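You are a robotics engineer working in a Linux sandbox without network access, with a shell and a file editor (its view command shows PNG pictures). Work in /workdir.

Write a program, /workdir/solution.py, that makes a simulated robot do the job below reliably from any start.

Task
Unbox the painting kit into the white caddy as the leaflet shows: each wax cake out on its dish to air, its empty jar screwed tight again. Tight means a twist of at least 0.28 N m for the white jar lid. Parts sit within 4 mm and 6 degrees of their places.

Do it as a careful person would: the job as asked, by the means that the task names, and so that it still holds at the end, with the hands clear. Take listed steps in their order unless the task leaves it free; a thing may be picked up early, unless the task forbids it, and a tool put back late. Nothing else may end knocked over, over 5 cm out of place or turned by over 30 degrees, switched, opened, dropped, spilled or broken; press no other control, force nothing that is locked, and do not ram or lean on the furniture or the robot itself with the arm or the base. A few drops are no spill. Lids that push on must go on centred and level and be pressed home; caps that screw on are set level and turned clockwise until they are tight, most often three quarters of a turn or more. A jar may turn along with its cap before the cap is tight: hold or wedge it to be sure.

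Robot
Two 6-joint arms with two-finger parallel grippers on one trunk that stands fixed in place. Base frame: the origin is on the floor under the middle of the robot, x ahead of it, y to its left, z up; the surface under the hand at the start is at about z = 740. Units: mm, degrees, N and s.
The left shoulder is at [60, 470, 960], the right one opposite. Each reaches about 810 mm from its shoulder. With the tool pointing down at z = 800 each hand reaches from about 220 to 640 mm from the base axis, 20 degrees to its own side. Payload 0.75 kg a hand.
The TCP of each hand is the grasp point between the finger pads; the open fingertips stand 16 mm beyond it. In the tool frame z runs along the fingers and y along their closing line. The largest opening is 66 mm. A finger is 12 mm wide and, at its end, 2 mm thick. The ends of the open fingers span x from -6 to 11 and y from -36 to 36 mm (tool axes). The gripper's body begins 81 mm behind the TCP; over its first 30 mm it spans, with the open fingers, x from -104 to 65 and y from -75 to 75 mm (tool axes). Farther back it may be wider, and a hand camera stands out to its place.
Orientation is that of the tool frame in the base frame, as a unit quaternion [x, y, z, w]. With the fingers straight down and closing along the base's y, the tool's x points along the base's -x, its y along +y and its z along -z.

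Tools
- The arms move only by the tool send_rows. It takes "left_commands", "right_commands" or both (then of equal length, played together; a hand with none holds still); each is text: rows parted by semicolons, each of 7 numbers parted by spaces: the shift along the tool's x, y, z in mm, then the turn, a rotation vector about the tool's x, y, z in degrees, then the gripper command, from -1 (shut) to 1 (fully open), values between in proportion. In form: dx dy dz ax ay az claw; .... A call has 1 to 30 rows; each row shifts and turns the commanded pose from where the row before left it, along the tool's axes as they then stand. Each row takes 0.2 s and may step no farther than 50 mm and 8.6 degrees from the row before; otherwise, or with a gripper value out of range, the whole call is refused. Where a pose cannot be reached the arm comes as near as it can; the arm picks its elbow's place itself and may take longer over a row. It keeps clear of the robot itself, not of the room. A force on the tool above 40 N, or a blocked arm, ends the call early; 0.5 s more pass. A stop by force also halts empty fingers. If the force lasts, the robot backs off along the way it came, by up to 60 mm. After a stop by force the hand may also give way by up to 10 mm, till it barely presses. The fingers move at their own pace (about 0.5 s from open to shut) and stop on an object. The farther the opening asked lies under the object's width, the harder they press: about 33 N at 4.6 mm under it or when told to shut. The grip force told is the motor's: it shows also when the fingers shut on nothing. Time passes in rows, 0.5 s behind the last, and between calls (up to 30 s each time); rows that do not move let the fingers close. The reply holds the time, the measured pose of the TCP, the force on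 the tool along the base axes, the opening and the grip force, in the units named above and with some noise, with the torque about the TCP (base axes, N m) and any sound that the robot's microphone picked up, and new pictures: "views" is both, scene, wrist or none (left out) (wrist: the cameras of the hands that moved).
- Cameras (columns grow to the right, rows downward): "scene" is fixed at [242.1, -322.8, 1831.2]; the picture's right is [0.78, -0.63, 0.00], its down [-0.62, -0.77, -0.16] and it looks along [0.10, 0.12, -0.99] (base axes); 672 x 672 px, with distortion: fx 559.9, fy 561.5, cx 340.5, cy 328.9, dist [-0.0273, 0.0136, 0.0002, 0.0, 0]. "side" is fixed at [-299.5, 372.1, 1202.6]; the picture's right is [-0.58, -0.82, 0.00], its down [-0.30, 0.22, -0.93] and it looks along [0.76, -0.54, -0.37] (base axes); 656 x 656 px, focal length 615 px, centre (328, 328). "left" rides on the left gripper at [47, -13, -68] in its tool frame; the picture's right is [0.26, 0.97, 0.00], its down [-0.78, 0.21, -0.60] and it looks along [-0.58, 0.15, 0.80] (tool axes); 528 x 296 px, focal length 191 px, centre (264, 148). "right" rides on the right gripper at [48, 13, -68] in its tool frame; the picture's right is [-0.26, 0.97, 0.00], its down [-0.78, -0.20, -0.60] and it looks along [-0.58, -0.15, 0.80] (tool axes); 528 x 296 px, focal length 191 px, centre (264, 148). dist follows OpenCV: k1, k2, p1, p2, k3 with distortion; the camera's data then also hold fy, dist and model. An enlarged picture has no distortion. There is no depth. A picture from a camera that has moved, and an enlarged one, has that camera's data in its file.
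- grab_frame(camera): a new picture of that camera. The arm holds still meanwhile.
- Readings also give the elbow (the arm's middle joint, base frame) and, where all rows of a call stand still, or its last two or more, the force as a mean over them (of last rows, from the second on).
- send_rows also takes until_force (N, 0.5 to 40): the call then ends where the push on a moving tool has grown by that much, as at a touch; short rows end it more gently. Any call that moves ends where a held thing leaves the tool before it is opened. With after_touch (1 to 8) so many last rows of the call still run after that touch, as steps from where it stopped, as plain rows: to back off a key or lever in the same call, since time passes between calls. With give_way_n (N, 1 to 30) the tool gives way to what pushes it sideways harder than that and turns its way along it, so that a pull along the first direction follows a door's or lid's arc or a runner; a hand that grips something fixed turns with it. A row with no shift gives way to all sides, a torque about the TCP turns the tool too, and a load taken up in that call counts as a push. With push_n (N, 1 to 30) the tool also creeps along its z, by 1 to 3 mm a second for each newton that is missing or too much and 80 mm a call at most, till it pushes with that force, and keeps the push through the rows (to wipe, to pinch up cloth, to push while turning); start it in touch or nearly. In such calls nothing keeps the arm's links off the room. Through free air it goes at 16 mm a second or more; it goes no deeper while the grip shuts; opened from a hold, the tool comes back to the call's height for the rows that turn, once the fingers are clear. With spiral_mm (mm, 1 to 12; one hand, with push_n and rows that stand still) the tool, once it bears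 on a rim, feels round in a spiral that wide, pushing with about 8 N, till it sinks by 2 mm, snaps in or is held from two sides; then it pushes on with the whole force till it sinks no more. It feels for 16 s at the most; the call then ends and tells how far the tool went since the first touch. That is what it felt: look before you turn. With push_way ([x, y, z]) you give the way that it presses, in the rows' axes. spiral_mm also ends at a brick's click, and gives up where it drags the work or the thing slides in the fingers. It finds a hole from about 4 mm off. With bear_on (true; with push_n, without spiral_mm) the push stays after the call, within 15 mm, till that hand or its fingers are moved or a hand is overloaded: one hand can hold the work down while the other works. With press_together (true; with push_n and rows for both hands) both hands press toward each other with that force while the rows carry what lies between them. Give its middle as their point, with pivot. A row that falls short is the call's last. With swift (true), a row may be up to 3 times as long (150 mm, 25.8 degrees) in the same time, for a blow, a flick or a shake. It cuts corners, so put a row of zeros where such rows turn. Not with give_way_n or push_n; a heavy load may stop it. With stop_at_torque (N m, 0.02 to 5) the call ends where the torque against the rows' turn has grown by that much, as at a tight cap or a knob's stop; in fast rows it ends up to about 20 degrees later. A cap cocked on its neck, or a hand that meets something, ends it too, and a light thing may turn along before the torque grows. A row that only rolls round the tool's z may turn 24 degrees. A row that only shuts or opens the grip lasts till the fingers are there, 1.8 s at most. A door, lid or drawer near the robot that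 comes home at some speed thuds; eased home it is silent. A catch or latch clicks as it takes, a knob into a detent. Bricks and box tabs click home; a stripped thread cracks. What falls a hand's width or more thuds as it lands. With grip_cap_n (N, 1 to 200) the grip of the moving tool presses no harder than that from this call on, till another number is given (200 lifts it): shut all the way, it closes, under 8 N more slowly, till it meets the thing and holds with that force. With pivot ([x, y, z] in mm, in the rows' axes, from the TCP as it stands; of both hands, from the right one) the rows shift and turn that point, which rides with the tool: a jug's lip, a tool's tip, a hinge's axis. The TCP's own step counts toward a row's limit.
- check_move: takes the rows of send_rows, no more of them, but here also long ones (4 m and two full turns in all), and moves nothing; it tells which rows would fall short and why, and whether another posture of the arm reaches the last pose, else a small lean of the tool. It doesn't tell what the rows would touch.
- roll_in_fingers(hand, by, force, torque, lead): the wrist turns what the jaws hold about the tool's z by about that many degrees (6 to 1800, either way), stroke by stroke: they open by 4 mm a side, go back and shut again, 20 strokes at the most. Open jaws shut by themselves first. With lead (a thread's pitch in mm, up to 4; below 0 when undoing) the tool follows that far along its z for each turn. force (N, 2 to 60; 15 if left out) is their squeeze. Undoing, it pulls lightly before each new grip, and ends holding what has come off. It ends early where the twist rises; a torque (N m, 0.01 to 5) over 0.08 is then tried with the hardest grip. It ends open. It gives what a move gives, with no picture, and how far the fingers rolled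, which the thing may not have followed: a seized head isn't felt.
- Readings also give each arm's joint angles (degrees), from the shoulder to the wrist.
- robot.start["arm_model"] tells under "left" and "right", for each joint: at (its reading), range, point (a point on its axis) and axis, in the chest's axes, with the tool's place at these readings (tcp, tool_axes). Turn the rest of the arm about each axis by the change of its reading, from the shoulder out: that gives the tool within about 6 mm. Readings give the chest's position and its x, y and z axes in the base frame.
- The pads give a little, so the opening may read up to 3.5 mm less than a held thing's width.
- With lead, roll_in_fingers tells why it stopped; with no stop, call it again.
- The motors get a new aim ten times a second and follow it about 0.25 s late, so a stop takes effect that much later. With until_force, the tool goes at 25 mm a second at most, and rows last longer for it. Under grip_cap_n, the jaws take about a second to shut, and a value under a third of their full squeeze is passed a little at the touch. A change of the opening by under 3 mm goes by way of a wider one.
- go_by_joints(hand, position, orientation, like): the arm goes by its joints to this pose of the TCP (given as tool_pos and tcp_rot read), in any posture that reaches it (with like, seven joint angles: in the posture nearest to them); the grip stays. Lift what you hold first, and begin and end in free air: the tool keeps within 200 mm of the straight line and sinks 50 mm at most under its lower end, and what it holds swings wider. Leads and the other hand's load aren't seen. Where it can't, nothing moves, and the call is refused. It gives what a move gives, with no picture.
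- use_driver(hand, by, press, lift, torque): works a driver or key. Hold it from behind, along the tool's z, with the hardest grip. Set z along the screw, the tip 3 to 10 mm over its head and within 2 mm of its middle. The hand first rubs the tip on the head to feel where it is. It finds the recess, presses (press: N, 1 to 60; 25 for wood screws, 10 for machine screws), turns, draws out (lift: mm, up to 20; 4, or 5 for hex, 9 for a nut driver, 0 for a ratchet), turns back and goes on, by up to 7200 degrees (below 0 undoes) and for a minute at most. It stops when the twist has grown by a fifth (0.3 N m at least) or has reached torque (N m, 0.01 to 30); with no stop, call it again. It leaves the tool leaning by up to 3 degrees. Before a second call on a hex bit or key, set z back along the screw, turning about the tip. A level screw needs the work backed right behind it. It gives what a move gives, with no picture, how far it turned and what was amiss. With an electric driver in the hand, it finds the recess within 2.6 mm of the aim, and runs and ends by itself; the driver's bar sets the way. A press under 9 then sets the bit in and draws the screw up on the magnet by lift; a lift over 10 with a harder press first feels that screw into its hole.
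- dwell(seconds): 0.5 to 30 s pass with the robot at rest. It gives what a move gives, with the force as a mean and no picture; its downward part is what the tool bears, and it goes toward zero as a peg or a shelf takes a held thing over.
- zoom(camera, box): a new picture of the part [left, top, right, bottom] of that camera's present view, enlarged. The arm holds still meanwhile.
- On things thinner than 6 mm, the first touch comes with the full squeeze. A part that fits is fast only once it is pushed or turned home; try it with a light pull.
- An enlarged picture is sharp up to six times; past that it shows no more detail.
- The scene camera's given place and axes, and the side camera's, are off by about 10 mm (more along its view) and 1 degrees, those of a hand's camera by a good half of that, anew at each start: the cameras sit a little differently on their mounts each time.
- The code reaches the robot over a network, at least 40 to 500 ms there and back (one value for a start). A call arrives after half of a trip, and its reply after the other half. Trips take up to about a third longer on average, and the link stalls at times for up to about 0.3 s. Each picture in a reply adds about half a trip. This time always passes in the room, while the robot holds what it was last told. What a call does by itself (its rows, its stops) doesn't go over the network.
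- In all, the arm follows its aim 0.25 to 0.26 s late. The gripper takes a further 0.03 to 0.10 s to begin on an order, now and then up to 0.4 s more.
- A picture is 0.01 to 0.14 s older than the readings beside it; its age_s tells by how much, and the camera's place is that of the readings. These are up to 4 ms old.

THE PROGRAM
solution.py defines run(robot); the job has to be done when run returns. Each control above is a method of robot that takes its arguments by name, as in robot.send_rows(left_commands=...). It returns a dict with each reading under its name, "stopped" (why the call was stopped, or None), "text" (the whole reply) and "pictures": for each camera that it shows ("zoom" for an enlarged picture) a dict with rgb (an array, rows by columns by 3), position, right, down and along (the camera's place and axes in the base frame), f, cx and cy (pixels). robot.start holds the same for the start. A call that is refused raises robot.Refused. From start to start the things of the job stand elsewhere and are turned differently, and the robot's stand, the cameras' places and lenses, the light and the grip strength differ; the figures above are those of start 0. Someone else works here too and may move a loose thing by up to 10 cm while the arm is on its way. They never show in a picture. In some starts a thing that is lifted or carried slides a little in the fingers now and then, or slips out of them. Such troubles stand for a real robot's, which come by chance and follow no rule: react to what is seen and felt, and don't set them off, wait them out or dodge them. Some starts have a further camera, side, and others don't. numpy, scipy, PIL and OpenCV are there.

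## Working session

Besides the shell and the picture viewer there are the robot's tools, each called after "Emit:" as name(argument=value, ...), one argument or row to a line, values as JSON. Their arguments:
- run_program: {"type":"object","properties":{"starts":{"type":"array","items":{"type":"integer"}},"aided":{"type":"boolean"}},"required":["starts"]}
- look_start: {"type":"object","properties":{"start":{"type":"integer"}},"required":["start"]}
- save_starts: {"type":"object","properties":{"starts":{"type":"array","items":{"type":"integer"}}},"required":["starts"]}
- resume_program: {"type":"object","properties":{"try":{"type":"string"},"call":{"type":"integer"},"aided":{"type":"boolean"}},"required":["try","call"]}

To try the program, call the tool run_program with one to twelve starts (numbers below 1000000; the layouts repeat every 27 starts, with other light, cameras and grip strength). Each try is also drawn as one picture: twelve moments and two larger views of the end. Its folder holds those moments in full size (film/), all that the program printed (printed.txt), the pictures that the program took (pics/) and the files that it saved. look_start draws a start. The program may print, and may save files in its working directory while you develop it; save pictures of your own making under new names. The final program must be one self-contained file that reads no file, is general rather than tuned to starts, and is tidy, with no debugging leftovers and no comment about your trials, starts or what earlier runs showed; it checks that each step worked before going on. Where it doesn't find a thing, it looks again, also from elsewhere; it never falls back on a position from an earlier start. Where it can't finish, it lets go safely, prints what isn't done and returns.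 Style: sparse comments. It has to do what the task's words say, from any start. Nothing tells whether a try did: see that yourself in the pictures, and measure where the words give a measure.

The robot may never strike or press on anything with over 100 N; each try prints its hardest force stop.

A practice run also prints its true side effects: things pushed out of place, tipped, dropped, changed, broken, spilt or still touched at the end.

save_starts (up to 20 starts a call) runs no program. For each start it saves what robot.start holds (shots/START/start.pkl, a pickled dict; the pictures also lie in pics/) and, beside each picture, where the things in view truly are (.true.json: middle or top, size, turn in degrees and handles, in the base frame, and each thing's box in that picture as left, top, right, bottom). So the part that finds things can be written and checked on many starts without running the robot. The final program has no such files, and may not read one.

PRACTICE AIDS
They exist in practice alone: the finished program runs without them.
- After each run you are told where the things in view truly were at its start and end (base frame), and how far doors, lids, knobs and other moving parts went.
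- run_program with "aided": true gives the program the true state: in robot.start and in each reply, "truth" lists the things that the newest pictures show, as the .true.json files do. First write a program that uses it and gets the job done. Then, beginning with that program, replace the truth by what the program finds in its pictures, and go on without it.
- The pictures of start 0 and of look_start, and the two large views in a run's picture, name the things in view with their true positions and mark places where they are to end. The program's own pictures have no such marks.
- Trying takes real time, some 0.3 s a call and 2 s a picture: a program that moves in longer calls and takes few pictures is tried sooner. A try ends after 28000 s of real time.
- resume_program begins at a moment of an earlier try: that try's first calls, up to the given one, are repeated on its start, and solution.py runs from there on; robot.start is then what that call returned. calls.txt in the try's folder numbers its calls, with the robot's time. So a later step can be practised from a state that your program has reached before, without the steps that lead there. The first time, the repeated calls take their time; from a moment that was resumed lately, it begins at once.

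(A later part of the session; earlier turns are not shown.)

```bash
cd /workdir; wc -l src/*.py exp/*.py; ls runs
```

```text
   171 src/a_geom.py
   211 src/b_edges.py
   163 src/c_model.py
   105 src/d_kin.py
   315 src/e_arm.py
    88 src/f_overhead.py
   212 src/g_things.py
   146 src/h_detect.py
   219 src/i_plan.py
   109 src/j_survey.py
   185 src/k_handling.py
    44 src/m_job.py
    44 exp/base0.py
    88 exp/dbg.py
    26 exp/e1.py
    33 exp/e10.py
    24 exp/e2.py
    15 exp/e3.py
    34 exp/e4.py
    27 exp/e5.py
    32 exp/e6.py
    24 exp/e7.py
    13 exp/e8.py
    14 exp/e9.py
  2342 total
003_start1
004_start4
005_start2
005_start6
006_start2
006_start6
007_start0
007_start1
007_start3
008_start0
009_start0
010_start0
011_start27
011_start28
012_start29
012_start30
012_start31
012_start32
012_start34
012_start35
012_start36
012_start37
012_start39
012_start42
012_start43
012_start45
013_start27
013_start33
014_start27
015_start27
016_start27
016_start28
016_start33
017_start28
017_start33
```

```bash
cd /workdir; cat src/a_geom.py src/b_edges.py src/c_model.py
```

```text
import functools

import cv2
import numpy as np
from scipy import ndimage
from scipy.optimize import least_squares
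from scipy.spatial.transform import Rotation

X, Y, Z = np.eye(3)
NEVER = 1e6
DOWN = np.diag([-1.0, 1.0, -1.0])
SIDE = {"left": 1.0, "right": -1.0}


class Trouble(Exception):
    """A step did not work out."""


def vec(*a):
    return np.array(a, float)


def norm(v):
    return float(np.linalg.norm(v))


def unit(v):
    v = np.asarray(v, float)
    return v / (np.linalg.norm(v, axis=-1, keepdims=True) + 1e-12)


def rot(v):
    """Rotation matrix of a rotation vector in degrees."""
    return cv2.Rodrigues(np.radians(np.asarray(v, float)))[0]


def rotvec(R):
    return np.degrees(Rotation.from_matrix(R).as_rotvec())


def angle(a, b):
    return float(np.degrees(np.arccos(np.clip(unit(a) @ unit(b), -1, 1))))


def swing(a, b):
    """The least rotation that takes direction a to direction b."""
    axis = np.cross(unit(a), unit(b))
    return rot(unit(axis if norm(axis) > 1e-9 else across(a)[0]) * angle(a, b))


def across(a):
    u = unit(np.cross(a, X if abs(unit(a)[0]) < 0.8 else Y))
    return u, np.cross(unit(a), u)


def wrap(deg, period=360.0):
    return (deg + period / 2) % period - period / 2


def heading(v):
    return float(np.degrees(np.arctan2(v[1], v[0])))


def flat(deg):
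    return vec(np.cos(np.radians(deg)), np.sin(np.radians(deg)), 0)


class Pose:
    def __init__(self, p=(0, 0, 0), R=None):
        self.p = np.array(p, float)
        self.R = np.eye(3) if R is None else np.array(R, float)

    def __mul__(self, other):
        return Pose(self.p + self.R @ other.p, self.R @ other.R)

    def __call__(self, points):
        return np.asarray(points, float) @ self.R.T + self.p

    def inv(self):
        return Pose(-self.R.T @ self.p, self.R.T)

    def shifted(self, d):
        return Pose(self.p + d, self.R)

    def nudged(self, x):
        """Shifted by x[:3] and turned in place by x[3:], both along the outer frame's axes."""
        return Pose(self.p + x[:3], rot(x[3:6]) @ self.R)

    def minus(self, other):
        return np.r_[self.p - other.p, rotvec(self.R @ other.R.T)]

    def toward(self, other, t):
        return self.nudged(other.minus(self) * t)


def planar(x, y, turn):
    return Pose((x, y, 0), rot(Z * turn))


class Solids:
    """Boxes and cylinders, by centre, axes and half sizes; a cylinder lies along its own z."""

    def __init__(self, centre=(), axes=(), half=(), is_round=()):
        self.centre, self.half = np.reshape(centre, (-1, 3)), np.reshape(half, (-1, 3))
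        self.axes, self.is_round = np.reshape(axes, (-1, 3, 3)), np.array(is_round, bool)

    def __add__(self, other):
        return Solids(*(np.concatenate([getattr(s, k) for s in (self, other)]) for k in ("centre", "axes", "half", "is_round")))

    def __getitem__(self, k):
        return Solids(self.centre[k], self.axes[k], self.half[k], self.is_round[k])

    def moved(self, pose):
        return Solids(pose(self.centre), pose.R @ self.axes, self.half, self.is_round)

    def local(self, points):
        return (np.asarray(points, float)[None] - self.centre[:, None]) @ self.axes

    def distances(self, points):
        """Signed distance from each solid to each point."""
        d = np.abs(self.local(points))
        d[self.is_round, :, 0] = np.hypot(d[self.is_round, :, 0], d[self.is_round, :, 1])
        d[self.is_round, :, 1] = -1e3
        d -= self.half[:, None]
        return np.sqrt((np.maximum(d, 0) ** 2).sum(2)) + np.minimum(d.max(2), 0)

    def distance(self, points):
        return self.distances(points).min(0, initial=1e3)

    def near(self, point, reach):
        return self[self.distances([point])[:, 0] < reach]

    def top(self, points, grow=0.0):
        """The height of the highest upright solid under or over each point."""
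        d = np.abs(self.local(points)[..., :2]) - self.half[:, None, :2]
        return np.where((d < grow).all(2), (self.centre[:, 2] + self.half[:, 2])[:, None], 0).max(0)

    def skin(self, gap):
        """Points on the surfaces, about so far apart."""
        parts = []
        for centre, axes, half, is_round in zip(self.centre, self.axes, self.half, self.is_round):
            grid = np.stack(np.meshgrid(*[np.linspace(-1, 1, int(2 * h / gap) + 2) for h in half]), -1).reshape(-1, 3)
            grid = grid[np.abs(grid).max(1) > 0.999]
            if is_round:
                grid[:, :2] = unit(grid[:, :2]) * np.abs(grid[:, :2]).max(1, keepdims=True)
            parts.append(grid * half @ axes.T + centre)
        return np.vstack(parts)

    def hides(self, points, eye, slack=0.7):
        p = self.local(points)
        d = self.local([eye]) - p
        d[np.abs(d) < 1e-9] = 1e-9
        half = np.maximum(self.half * np.where(self.is_round[:, None], (0.85, 0.85, 1), 1) - slack, 0.1)[:, None]
        a, b = (-half - p) / d, (half - p) / d
        enter, leave = np.minimum(a, b).max(2), np.maximum(a, b).min(2)
        return ((leave > np.maximum(enter, 0)) & (enter < 1)).any(0)


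def box(x, y, z):
    spans = np.array([x, y, z], float)
    return Solids(spans.mean(1), np.eye(3), np.abs(spans[:, 1] - spans[:, 0]) / 2, [False])


def cylinder(radius, low, high):
    return Solids(Z * (low + high) / 2, np.eye(3), (radius, radius, (high - low) / 2), [True])


def open_box(hx, hy, wall, low, floor, high):
    x, y = (-hx, hx), (-hy, hy)
    walls = [box((s * hx, s * (hx - wall)), y, (low, high)) + box(x, (s * hy, s * (hy - wall)), (low, high)) for s in (1, -1)]
    return sum(walls, box(x, y, (low, floor)))


# ---------------------------------------------------------------- pictures and edge fitting

WHITE = vec(225, 225, 220)
WOOD = vec(190, 155, 100)
CREAM = vec(215, 200, 175)
PURPLE = vec(85, 58, 110)
LILAC = vec(175, 135, 195)
BLACK = vec(35, 35, 35)
SHADE = vec(140, 140, 135)
GREEN = vec(175, 190, 185)
RING = {"pink": vec(240, 140, 185), "blue": vec(65, 105, 205)}
PLASTIC = {"pink": vec(235, 115, 165), "blue": vec(35, 85, 200)}
WAX = {"pink": vec(240, 110, 115), "blue": vec(70, 140, 215)}
HUE = "hue"
FINE, ROUGH, CREASE = 1, 2, 3


class View:
    """A picture without distortion; pose takes camera axes (right, down, along) to the base frame."""

    def __init__(self, pic, gain=1.0):
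        rgb = np.ascontiguousarray(pic["rgb"])
        self.f, self.c = float(pic["f"]), vec(pic["cx"] - 0.5, pic["cy"] - 0.5)
        if pic.get("dist") is not None:
            K = np.array([[self.f, 0, self.c[0]], [0, pic.get("fy", self.f), self.c[1]], [0, 0, 1]])
            square = K.copy()
            square[1, 1] = self.f
            rgb = cv2.undistort(rgb, K, np.asarray(pic["dist"], float), None, square)
        self.img = (rgb * gain).astype(np.float32)
        self.size = vec(rgb.shape[1], rgb.shape[0])
        u, _, vt = np.linalg.svd(np.stack([pic["right"], pic["down"], pic["along"]], 1))
        self.told = Pose(pic["position"], u @ vt)
        self.pose = self.told
        self.hidden = np.zeros(rgb.shape[:2], np.float32)
        self.tints, self.chroma, self.shade = {}, None, 0.0

    def tint(self, thing):
        if thing.name not in self.tints:
            self.chroma = self.chroma or chroma(self.img)
            self.tints[thing.name] = thing.tint(*self.chroma, self.shade).astype(np.float32)
        return self.tints[thing.name]

    def project(self, points, pose=None):
        pose = pose or self.pose
        d = (np.asarray(points, float) - pose.p) @ pose.R
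        return d[..., :2] / np.maximum(d[..., 2:], 1e-3) * self.f + self.c

    def ray(self, uv):
        d = (np.asarray(uv, float) - self.c) / self.f
        return unit(np.concatenate([d, np.ones(d.shape[:-1] + (1,))], -1) @ self.pose.R.T)

    def at_height(self, uv, z):
        d = self.ray(uv)
        return self.pose.p + d * ((z - self.pose.p[2]) / np.minimum(d[..., 2:], -1e-3))

    def inside(self, uv, margin=3):
        return ((uv > margin) & (uv < self.size - 1 - margin)).all(-1)

    def open_at(self, uv):
        return self.inside(uv, 4) & (self.sample(uv, self.hidden) < 0.5)

    def sample(self, uv, img=None):
        uv = np.clip(np.asarray(uv), -1e4, 1e4).astype(np.float32)
        img = self.img if img is None else img
        grid = np.resize(uv, (uv.size // 2048 + 1, min(uv.size // 2 + 1, 1024), 2))
        out = cv2.remap(img, grid, None, cv2.INTER_LINEAR, borderMode=cv2.BORDER_REPLICATE)
        return out.reshape(-1, *img.shape[2:])[:uv.size // 2].reshape(uv.shape[:-1] + img.shape[2:])

    def scale(self, point):
        """Pixels per millimetre at a point."""
        return self.f / max((np.asarray(point) - self.pose.p) @ self.pose.R[:, 2], 1.0)


class Edges:
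    """Points on edges, with tangent t, outward direction n and the step in log colour along n."""

    def __init__(self, p, t, n, step, tag=0):
        self.p = np.asarray(p, float).reshape(-1, 3)
        self.t, self.n, self.step = (np.broadcast_to(a, self.p.shape).astype(float) for a in (t, n, step))
        self.tag = np.broadcast_to(tag, len(self.p)).copy()

    def __len__(self):
        return len(self.p)

    def __getitem__(self, k):
        return Edges(self.p[k], self.t[k], self.n[k], self.step[k], self.tag[k])

    def __add__(self, other):
        return join([self, other])

    def moved(self, pose):
        return Edges(pose(self.p), self.t @ pose.R.T, self.n @ pose.R.T, self.step, self.tag)


def join(parts):
    return Edges(*(np.concatenate([getattr(e, k) for e in parts]) for k in ("p", "t", "n", "step", "tag")))


def contrast(inner, outer):
    """Colour step across an edge. With no outer colour any step will do; with HUE, light and shade don't count."""
    if outer is HUE:
        step = contrast(inner, vec(195, 188, 172))
        return step - step.mean()
    return np.zeros(3) if outer is None else np.log((outer + 10) / (inner + 10))


def circle(centre, radius, inner, outer, count=32, tag=0, axis=Z):
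    u, v = across(axis)
    a = np.arange(count)[:, None] * 2 * np.pi / count
    n = np.cos(a) * u + np.sin(a) * v
    return Edges(np.asarray(centre) + radius * n, np.cross(unit(axis), n), n, contrast(inner, outer), tag)


def segment(a, b, out, inner, outer, count, tag=0):
    a, b = np.asarray(a, float), np.asarray(b, float)
    s = (np.arange(count)[:, None] + 1.0) / (count + 1)
    return Edges(a + s * (b - a), unit(b - a), out, contrast(inner, outer), tag)


def rectangle(centre, hx, hy, inner, outer, gap=5.0, tag=0, trim=0.0):
    parts = []
    for out, along, reach, half in ((X, Y, hx, hy), (-X, Y, hx, hy), (Y, X, hy, hx), (-Y, X, hy, hx)):
        mid, half = np.asarray(centre) + out * reach, half - trim
        parts.append(segment(mid - along * half, mid + along * half, out, inner, outer, max(3, int(2 * half / gap)), tag))
    return join(parts)


def image_normals(view, e, pose=None):
    uv = view.project(e.p, pose)
    t = unit(view.project(e.p + 0.2 * e.t, pose) - uv)
    n = np.stack([t[:, 1], -t[:, 0]], 1)
    n *= np.where(((view.project(e.p + 0.2 * e.n, pose) - uv) * n).sum(1) < 0, -1, 1)[:, None]
    return uv, t, n


def match_edges(view, e, reach, pose=None):
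    """For each model edge point, the best edge across it: image point, normal, weight, and whether it is in view."""
    uv, t, n = image_normals(view, e, pose)
    s = np.arange(-np.ceil(reach) - 3, np.ceil(reach) + 3.01, 0.5)
    line = uv[:, None] + s[None, :, None] * n[:, None]
    profile = sum(view.sample(line + k * t[:, None]) for k in (-1, 0, 1)) / 3
    level = np.log(profile + 10)
    step = level[:, 6:] - level[:, :-6]
    want = unit(e.step)[:, None]
    along = (step * want).sum(2)
    rest = step - along[..., None] * want
    size = np.linalg.norm(e.step, axis=1)[:, None]
    by_hue = (np.abs(e.step.sum(1, keepdims=True)) < 1e-6) & (size > 0)
    stray = np.linalg.norm(rest - np.where(by_hue, 1.0, 0.6)[..., None] * rest.mean(2, keepdims=True), axis=2)
    rise = profile[:, 5:-1] - profile[:, 1:-5]
    sharp = np.where(by_hue, (rise * want).sum(2), np.linalg.norm(rise, axis=2))
    free = np.linalg.norm(step, axis=2)
    score = np.where(size > 0, np.minimum(along, 1.3 * size) - np.where(by_hue, 0.25, 0.7) * stray, np.minimum(free, 0.5))
    peak = np.zeros_like(sharp, bool)
    peak[:, 1:-1] = (sharp[:, 1:-1] >= sharp[:, :-2]) & (sharp[:, 1:-1] > sharp[:, 2:])
    s = s[3:-3]
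    peak &= np.abs(s) <= reach + 0.5
    peak &= view.sample(line[:, 3:-3], view.hidden) < 0.5
    rated = np.where(peak, score * (1 - 0.5 * (s / (reach + 1)) ** 2), -1)
    k, rows = np.clip(rated.argmax(1), 1, len(s) - 2), np.arange(len(e))
    a, b, c = sharp[rows, k - 1], sharp[rows, k], sharp[rows, k + 1]
    offset = s[k] + 0.5 * np.clip(0.5 * (a - c) / np.minimum(a - 2 * b + c, -1e-6), -1, 1)
    seen = view.open_at(uv)
    weight = np.clip(score[rows, k] / np.maximum(0.4 * size[:, 0], 0.12), 0, 1) * (rated[rows, k] > 0.05) * seen
    return uv + offset[:, None] * n, n, weight, seen


class Fit:
    """Result of fit_edges: parameters, their covariance, and the share of the edges in view that were found."""

    def __init__(self, x, info, found, seen, tags, misses):
        self.x, self.info, self.cov = x, info, np.linalg.inv(info)
        self.found, self.seen, self.tags, self.misses = found, seen, tags, misses
        self.count = int(found.sum())
        self.share = self.count / max(seen.sum(), 1)

    def share_of(self, *tags):
        mine = np.isin(self.tags, tags) & self.seen
        return (self.found & mine).sum() / max(mine.sum(), 1)


def fit_edges(scene, x, spread, reaches=(6, 4, 2.5, 2), prior=None, noise=1.2):
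    """Adjusts x till the edges lie on those of the pictures; scene(x) lists (view, edges, camera pose, in sight)."""
    x = np.array(x, float)
    centre = x.copy() if prior is None else np.asarray(prior, float)
    spread = np.asarray(spread, float)
    pull = np.diag(spread ** -2.0) if spread.ndim == 1 else np.linalg.inv(spread)

    def points(x):
        return np.concatenate([v.project(e.p, pose) for v, e, pose, _ in scene(x)])

    for reach in reaches:
        now = scene(x)
        found = [match_edges(v, e, reach, pose) for v, e, pose, _ in now]
        target, n, weight, seen = (np.concatenate(a) for a in zip(*found))
        sight = np.concatenate([np.broadcast_to(s, len(e)) for _, e, _, s in now])
        tags = np.concatenate([e.tag for _, e, _, _ in now])
        slack = np.where(tags == ROUGH, 1.8, 1.0)
        weight, seen, uv = weight * sight, seen & sight, points(x)
        J = np.stack([((points(x + 0.02 * d) - uv) * n).sum(1) / 0.02 for d in np.eye(len(x))], 1)
        gap = ((target - uv) * n).sum(1)
        dx = np.zeros(len(x))
        for width in np.geomspace(reach, max(0.2 * reach, 0.6), 6):
            w = weight / (1 + ((gap - J @ dx) / (width * slack)) ** 2) ** 2 / (noise * slack) ** 2
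            info = J.T @ (J * w[:, None]) + pull
            dx = np.linalg.solve(info, J.T @ (w * gap) + pull @ (centre - x))
        x = x + dx
    misses = gap - J @ dx
    return Fit(x, info, (weight > 0.3) & (np.abs(misses) < 1.2 * slack), seen, tags, misses)


# ---------------------------------------------------------------- the caddy, the board and the cartons
# The work frame starts under the caddy's middle, with x toward its tall rail and the base frame's heights.

TABLE, BOARD, FLOOR, RIM, DECK, RAIL, RACK = 740.0, 749.0, 753.0, 769.0, 765.0, 801.0, 771.0
COLOUR_SIDE = {"pink": 1.0, "blue": -1.0}
DISH = {c: vec(-61, 36 * s, DECK) for c, s in COLOUR_SIDE.items()}
TUBE_HOLE = {c: vec(65, 105 * s, RAIL) for c, s in COLOUR_SIDE.items()}
PEN_HOLE = {c: vec(65, 52 * s, RAIL) for c, s in COLOUR_SIDE.items()}
WELLS = [vec(-61, 105 * s, DECK) for s in (1, -1)]
BEDS = [vec(-1, 62 * s, DECK) for s in (1, -1)]
SLOT = vec(65, 0, RAIL)
CARTON_HALF, BOARD_HALF = (138.0, 108.0), (160.0, 400.0)
RINGS = [(c, place[c], r) for c in COLOUR_SIDE for place, r in ((DISH, 17.0), (TUBE_HOLE, 13.4), (PEN_HOLE, 6.9))]


def sides(half):
    return (X, Y, half[0], half[1]), (-X, Y, half[0], half[1]), (Y, X, half[1], half[0]), (-Y, X, half[1], half[0])


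def caddy_edges():
    parts = [rectangle(SLOT, 3.25, 5.75, BLACK, WHITE, 1.5), rectangle(vec(67.5, 0, RAIL), 22.5, 135, WHITE, None, 6)]
    for colour, centre, r in RINGS:
        count = int(2 * r) + 16
        parts += [circle(centre + 0.3 * Z, r + 4.3, RING[colour], WHITE, count),
                  circle(centre + 0.3 * Z, r + 0.9, WHITE, RING[colour], count, FINE)]
    for s, well, bed in zip((1, -1), WELLS, BEDS):
        parts += [circle(well, 19.85, SHADE, WHITE, 36), rectangle(bed, 25.2, 45.2, SHADE, WHITE, 5),
                  segment((-90, 135 * s, DECK), (45, 135 * s, DECK), s * Y, WHITE, None, 22)]
    return join(parts + [segment((-90, -135, DECK), (-90, 135, DECK), -X, WHITE, None, 44)])


def carton_edges(eye):
    parts = []
    for out, along, reach, half in sides(CARTON_HALF):
        for face, inset, foot, colour in ((out, 0.0, (0.0, 750.6), WOOD), (-out, 3.1, (4.8, FLOOR), CREAM)):
            p = out * (reach - inset - 1.4 * (face @ out)) + Z * (RIM - 1.3)
            k = unit(np.cross(along, eye - p))
            p = p + 1.4 * k * np.sign(k @ face)
            low = out * (reach - foot[0]) + Z * foot[1]
            if (eye - low) @ face > 0:
                p = low
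            parts.append(segment(p - along * (half - 14), p + along * (half - 14), face, PURPLE, colour, 22))
    return join(parts)


def board_edges(eye):
    parts = []
    for out, along, reach, half in sides(BOARD_HALF):
        p = out * reach + Z * (BOARD - 0.9)
        e = segment(p - along * half, p + along * half, out, WOOD, GREEN, int(half / 8))
        parts.append(e if (eye - p) @ out < 0 else e[:0])
    return join(parts)


CADDY_EDGES = caddy_edges()
CARTON_SOLIDS = open_box(*CARTON_HALF, 3, BOARD, FLOOR, RIM)
RACK_SOLIDS = sum((box((x, x + 7), (-77, 77), (FLOOR, RACK)) for x in (-67, 8)), Solids())
RACK_SOLIDS += sum((box((x, x + 7), (y - 2.5, y + 2.5), (RACK, 778)) for x in (-67, 8) for y in (-66, -44, 44, 66)), Solids())
RACK_TOP = box((-67, 15), (-77, 77), (FLOOR, RACK))
FIXTURES = {
    "caddy": (Pose(), lambda eye: CADDY_EDGES, box((-90, 90), (-135, 135), (BOARD, DECK)) + box((45, 90), (-135, 135), (BOARD, RAIL))),
    "board": (Pose((-25, 0, 0)), board_edges, box((-160, 160), (-400, 400), (TABLE, BOARD)) + box((-235, 900), (-900, 900), (600, TABLE))),
    "left carton": (Pose((-25, 282, 0)), carton_edges, CARTON_SOLIDS),
    "right carton": (Pose((-25, -282, 0)), carton_edges, CARTON_SOLIDS + RACK_SOLIDS)}


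class Site:
    """Where the fixtures stand in the work frame."""

    def __init__(self):
        self.poses = {name: entry[0] for name, entry in FIXTURES.items()}
        self.clutter = Solids()

    def solids(self):
        return sum((FIXTURES[name][2].moved(pose) for name, pose in self.poses.items()), Solids())

    def edges(self, view, names=FIXTURES, margin=-40):
        """The fixtures' edges that the view should show."""
        eye = view.pose.p
        e = join([FIXTURES[n][1](self.poses[n].inv()(eye)).moved(self.poses[n]) for n in names])
        e = e[view.inside(view.project(e.p), margin) & ((e.p - eye) @ view.pose.R[:, 2] > 25)]
        e = e[(e.tag != FINE) | (view.f / np.linalg.norm(e.p - eye, axis=1) > 2.2)]
        return e[~(self.solids() + self.clutter).hides(e.p, eye, 1.4)]

    def marks(self):
        """Points on the coloured rings and on the cartons' walls, by colour."""
        marks = {c: self.poses["caddy"](np.vstack([circle(p, r + 2.6, WHITE, None, 16).p for k, p, r in RINGS if k == c]))
                 for c in COLOUR_SIDE}
        wall = rectangle(Z * 762, 136, 106, WHITE, None, 16).p
        return dict(marks, purple=np.vstack([self.poses[side + " carton"](wall) for side in SIDE]))

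    def fit_camera(self, view, spread, reaches=(6, 4, 2.5, 2), start=np.zeros(6)):
        """Fits a nudge of the view's pose to the fixtures."""
        base = view.pose
        view.pose = base.nudged(start)
        e, view.pose = self.edges(view), base
        if len(e) < 10:
            return None
        return fit_edges(lambda x: [(view, e, base.nudged(x), True)], start, spread, reaches, np.zeros(6))

    def search_camera(self, view, spread, turn):
        """As fit_camera, for a view whose pose may be off by several degrees."""
        maps = {k: np.sqrt(cv2.GaussianBlur(m.astype(np.float32), (0, 0), 0.014 * view.f)) for k, m in mark_maps(view.img).items()}
        grid = np.linspace(-turn, turn, 2 * int(turn / 1.6) + 3)
        turns = np.stack(np.meshgrid(grid, grid, grid), -1).reshape(-1, 3)
        Rs = Rotation.from_rotvec(np.radians(turns)).as_matrix() @ view.pose.R
        score = np.zeros(len(turns))
        for name, points in self.marks().items():
            d = (points - view.pose.p) @ Rs
            uv = d[..., :2] / np.maximum(d[..., 2:], 1e-3) * view.f + view.c
            score += (view.sample(uv, maps[name]) * view.inside(uv)).sum(1)
        fits = []
        for _ in range(6):
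            best = turns[score.argmax()]
            score[np.linalg.norm(turns - best, axis=1) < 3] = -1
            fits.append(self.fit_camera(view, spread, (10, 9, 7, 5, 4, 3, 2, 2), np.r_[0, 0, 0, best]))
        return max((f for f in fits if f), key=lambda f: f.count, default=None)

    def colour_gain(self, views):
        """The factors that give the cartons' floors their known colour."""
        grid = np.mgrid[-115:116:10, -85:86:10, FLOOR:FLOOR + 1].reshape(3, -1).T
        points = np.vstack([self.poses[side + " carton"](grid) for side in SIDE])
        seen = np.vstack([v.sample(v.project(points))[v.open_at(v.project(points))] for v in views])
        seen = seen[seen.sum(1) > np.percentile(seen.sum(1), 45)] if len(seen) > 40 else CREAM[None]
        return CREAM / np.median(seen, 0)


def chroma(img):
    level = np.log(cv2.GaussianBlur(img, (0, 0), 0.7) + 12)
    return level[..., 0] - level[..., 1], level[..., 2] - level[..., 1], level.mean(2)


def mark_maps(img):
    red, blue, light = chroma(img)
    red, blue = red - np.median(red) + 0.05, blue - np.median(blue) - 0.08
    return {"pink": np.clip((np.minimum(red - 0.12, blue + 0.02)) / 0.1, 0, 1) * (light > 4.6) * (blue < red),
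            "blue": np.clip((blue - red - 0.3) / 0.2, 0, 1) * (blue > 0.1),
            "purple": np.clip(np.minimum(blue - 0.05, red - 0.08) / 0.1, 0, 1) * (light < 4.8)}


def find_layout(view, cell=4.0):
    """A rough pose of the work frame in the base frame from an overhead view, and how well it matches."""
    def features(img):
        red, blue, light = chroma(img.astype(np.float32))
        return np.dstack([2 * red, blue, 0.25 * np.maximum(light, np.median(light) - 0.3)])

    x, y = np.mgrid[-210:161:cell, -424:425:cell]
    pattern = np.tile(GREEN, x.shape + (1,))
    pattern[(np.abs(x + 25) < BOARD_HALF[0]) & (np.abs(y) < BOARD_HALF[1])] = WOOD
    pattern[(np.abs(x) < 90) & (np.abs(y) < 135)] = WHITE
    for rim, colour in ((1, PURPLE), (-6, CREAM)):
        pattern[(np.abs(x + 25) < CARTON_HALF[0] + rim) & (np.abs(np.abs(y) - 282) < CARTON_HALF[1] + rim)] = colour
    pattern, best = features(pattern), (-1, None)
    grid = np.mgrid[-460:461:cell, -800:801:cell, 0:1].transpose(1, 2, 3, 0)[:, :, 0]
    for turn in np.arange(-45, 46, 1.5):
        frame = planar(470, 0, turn)
        match = cv2.matchTemplate(features(view.sample(view.project(frame(grid) + Z * 760))), pattern, cv2.TM_CCOEFF_NORMED)
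        _, score, _, (j, i) = cv2.minMaxLoc(match)
        if score > best[0]:
            best = score, frame * Pose(grid[i, j] - (x[0, 0], y[0, 0], 0))
    return best[::-1]
```

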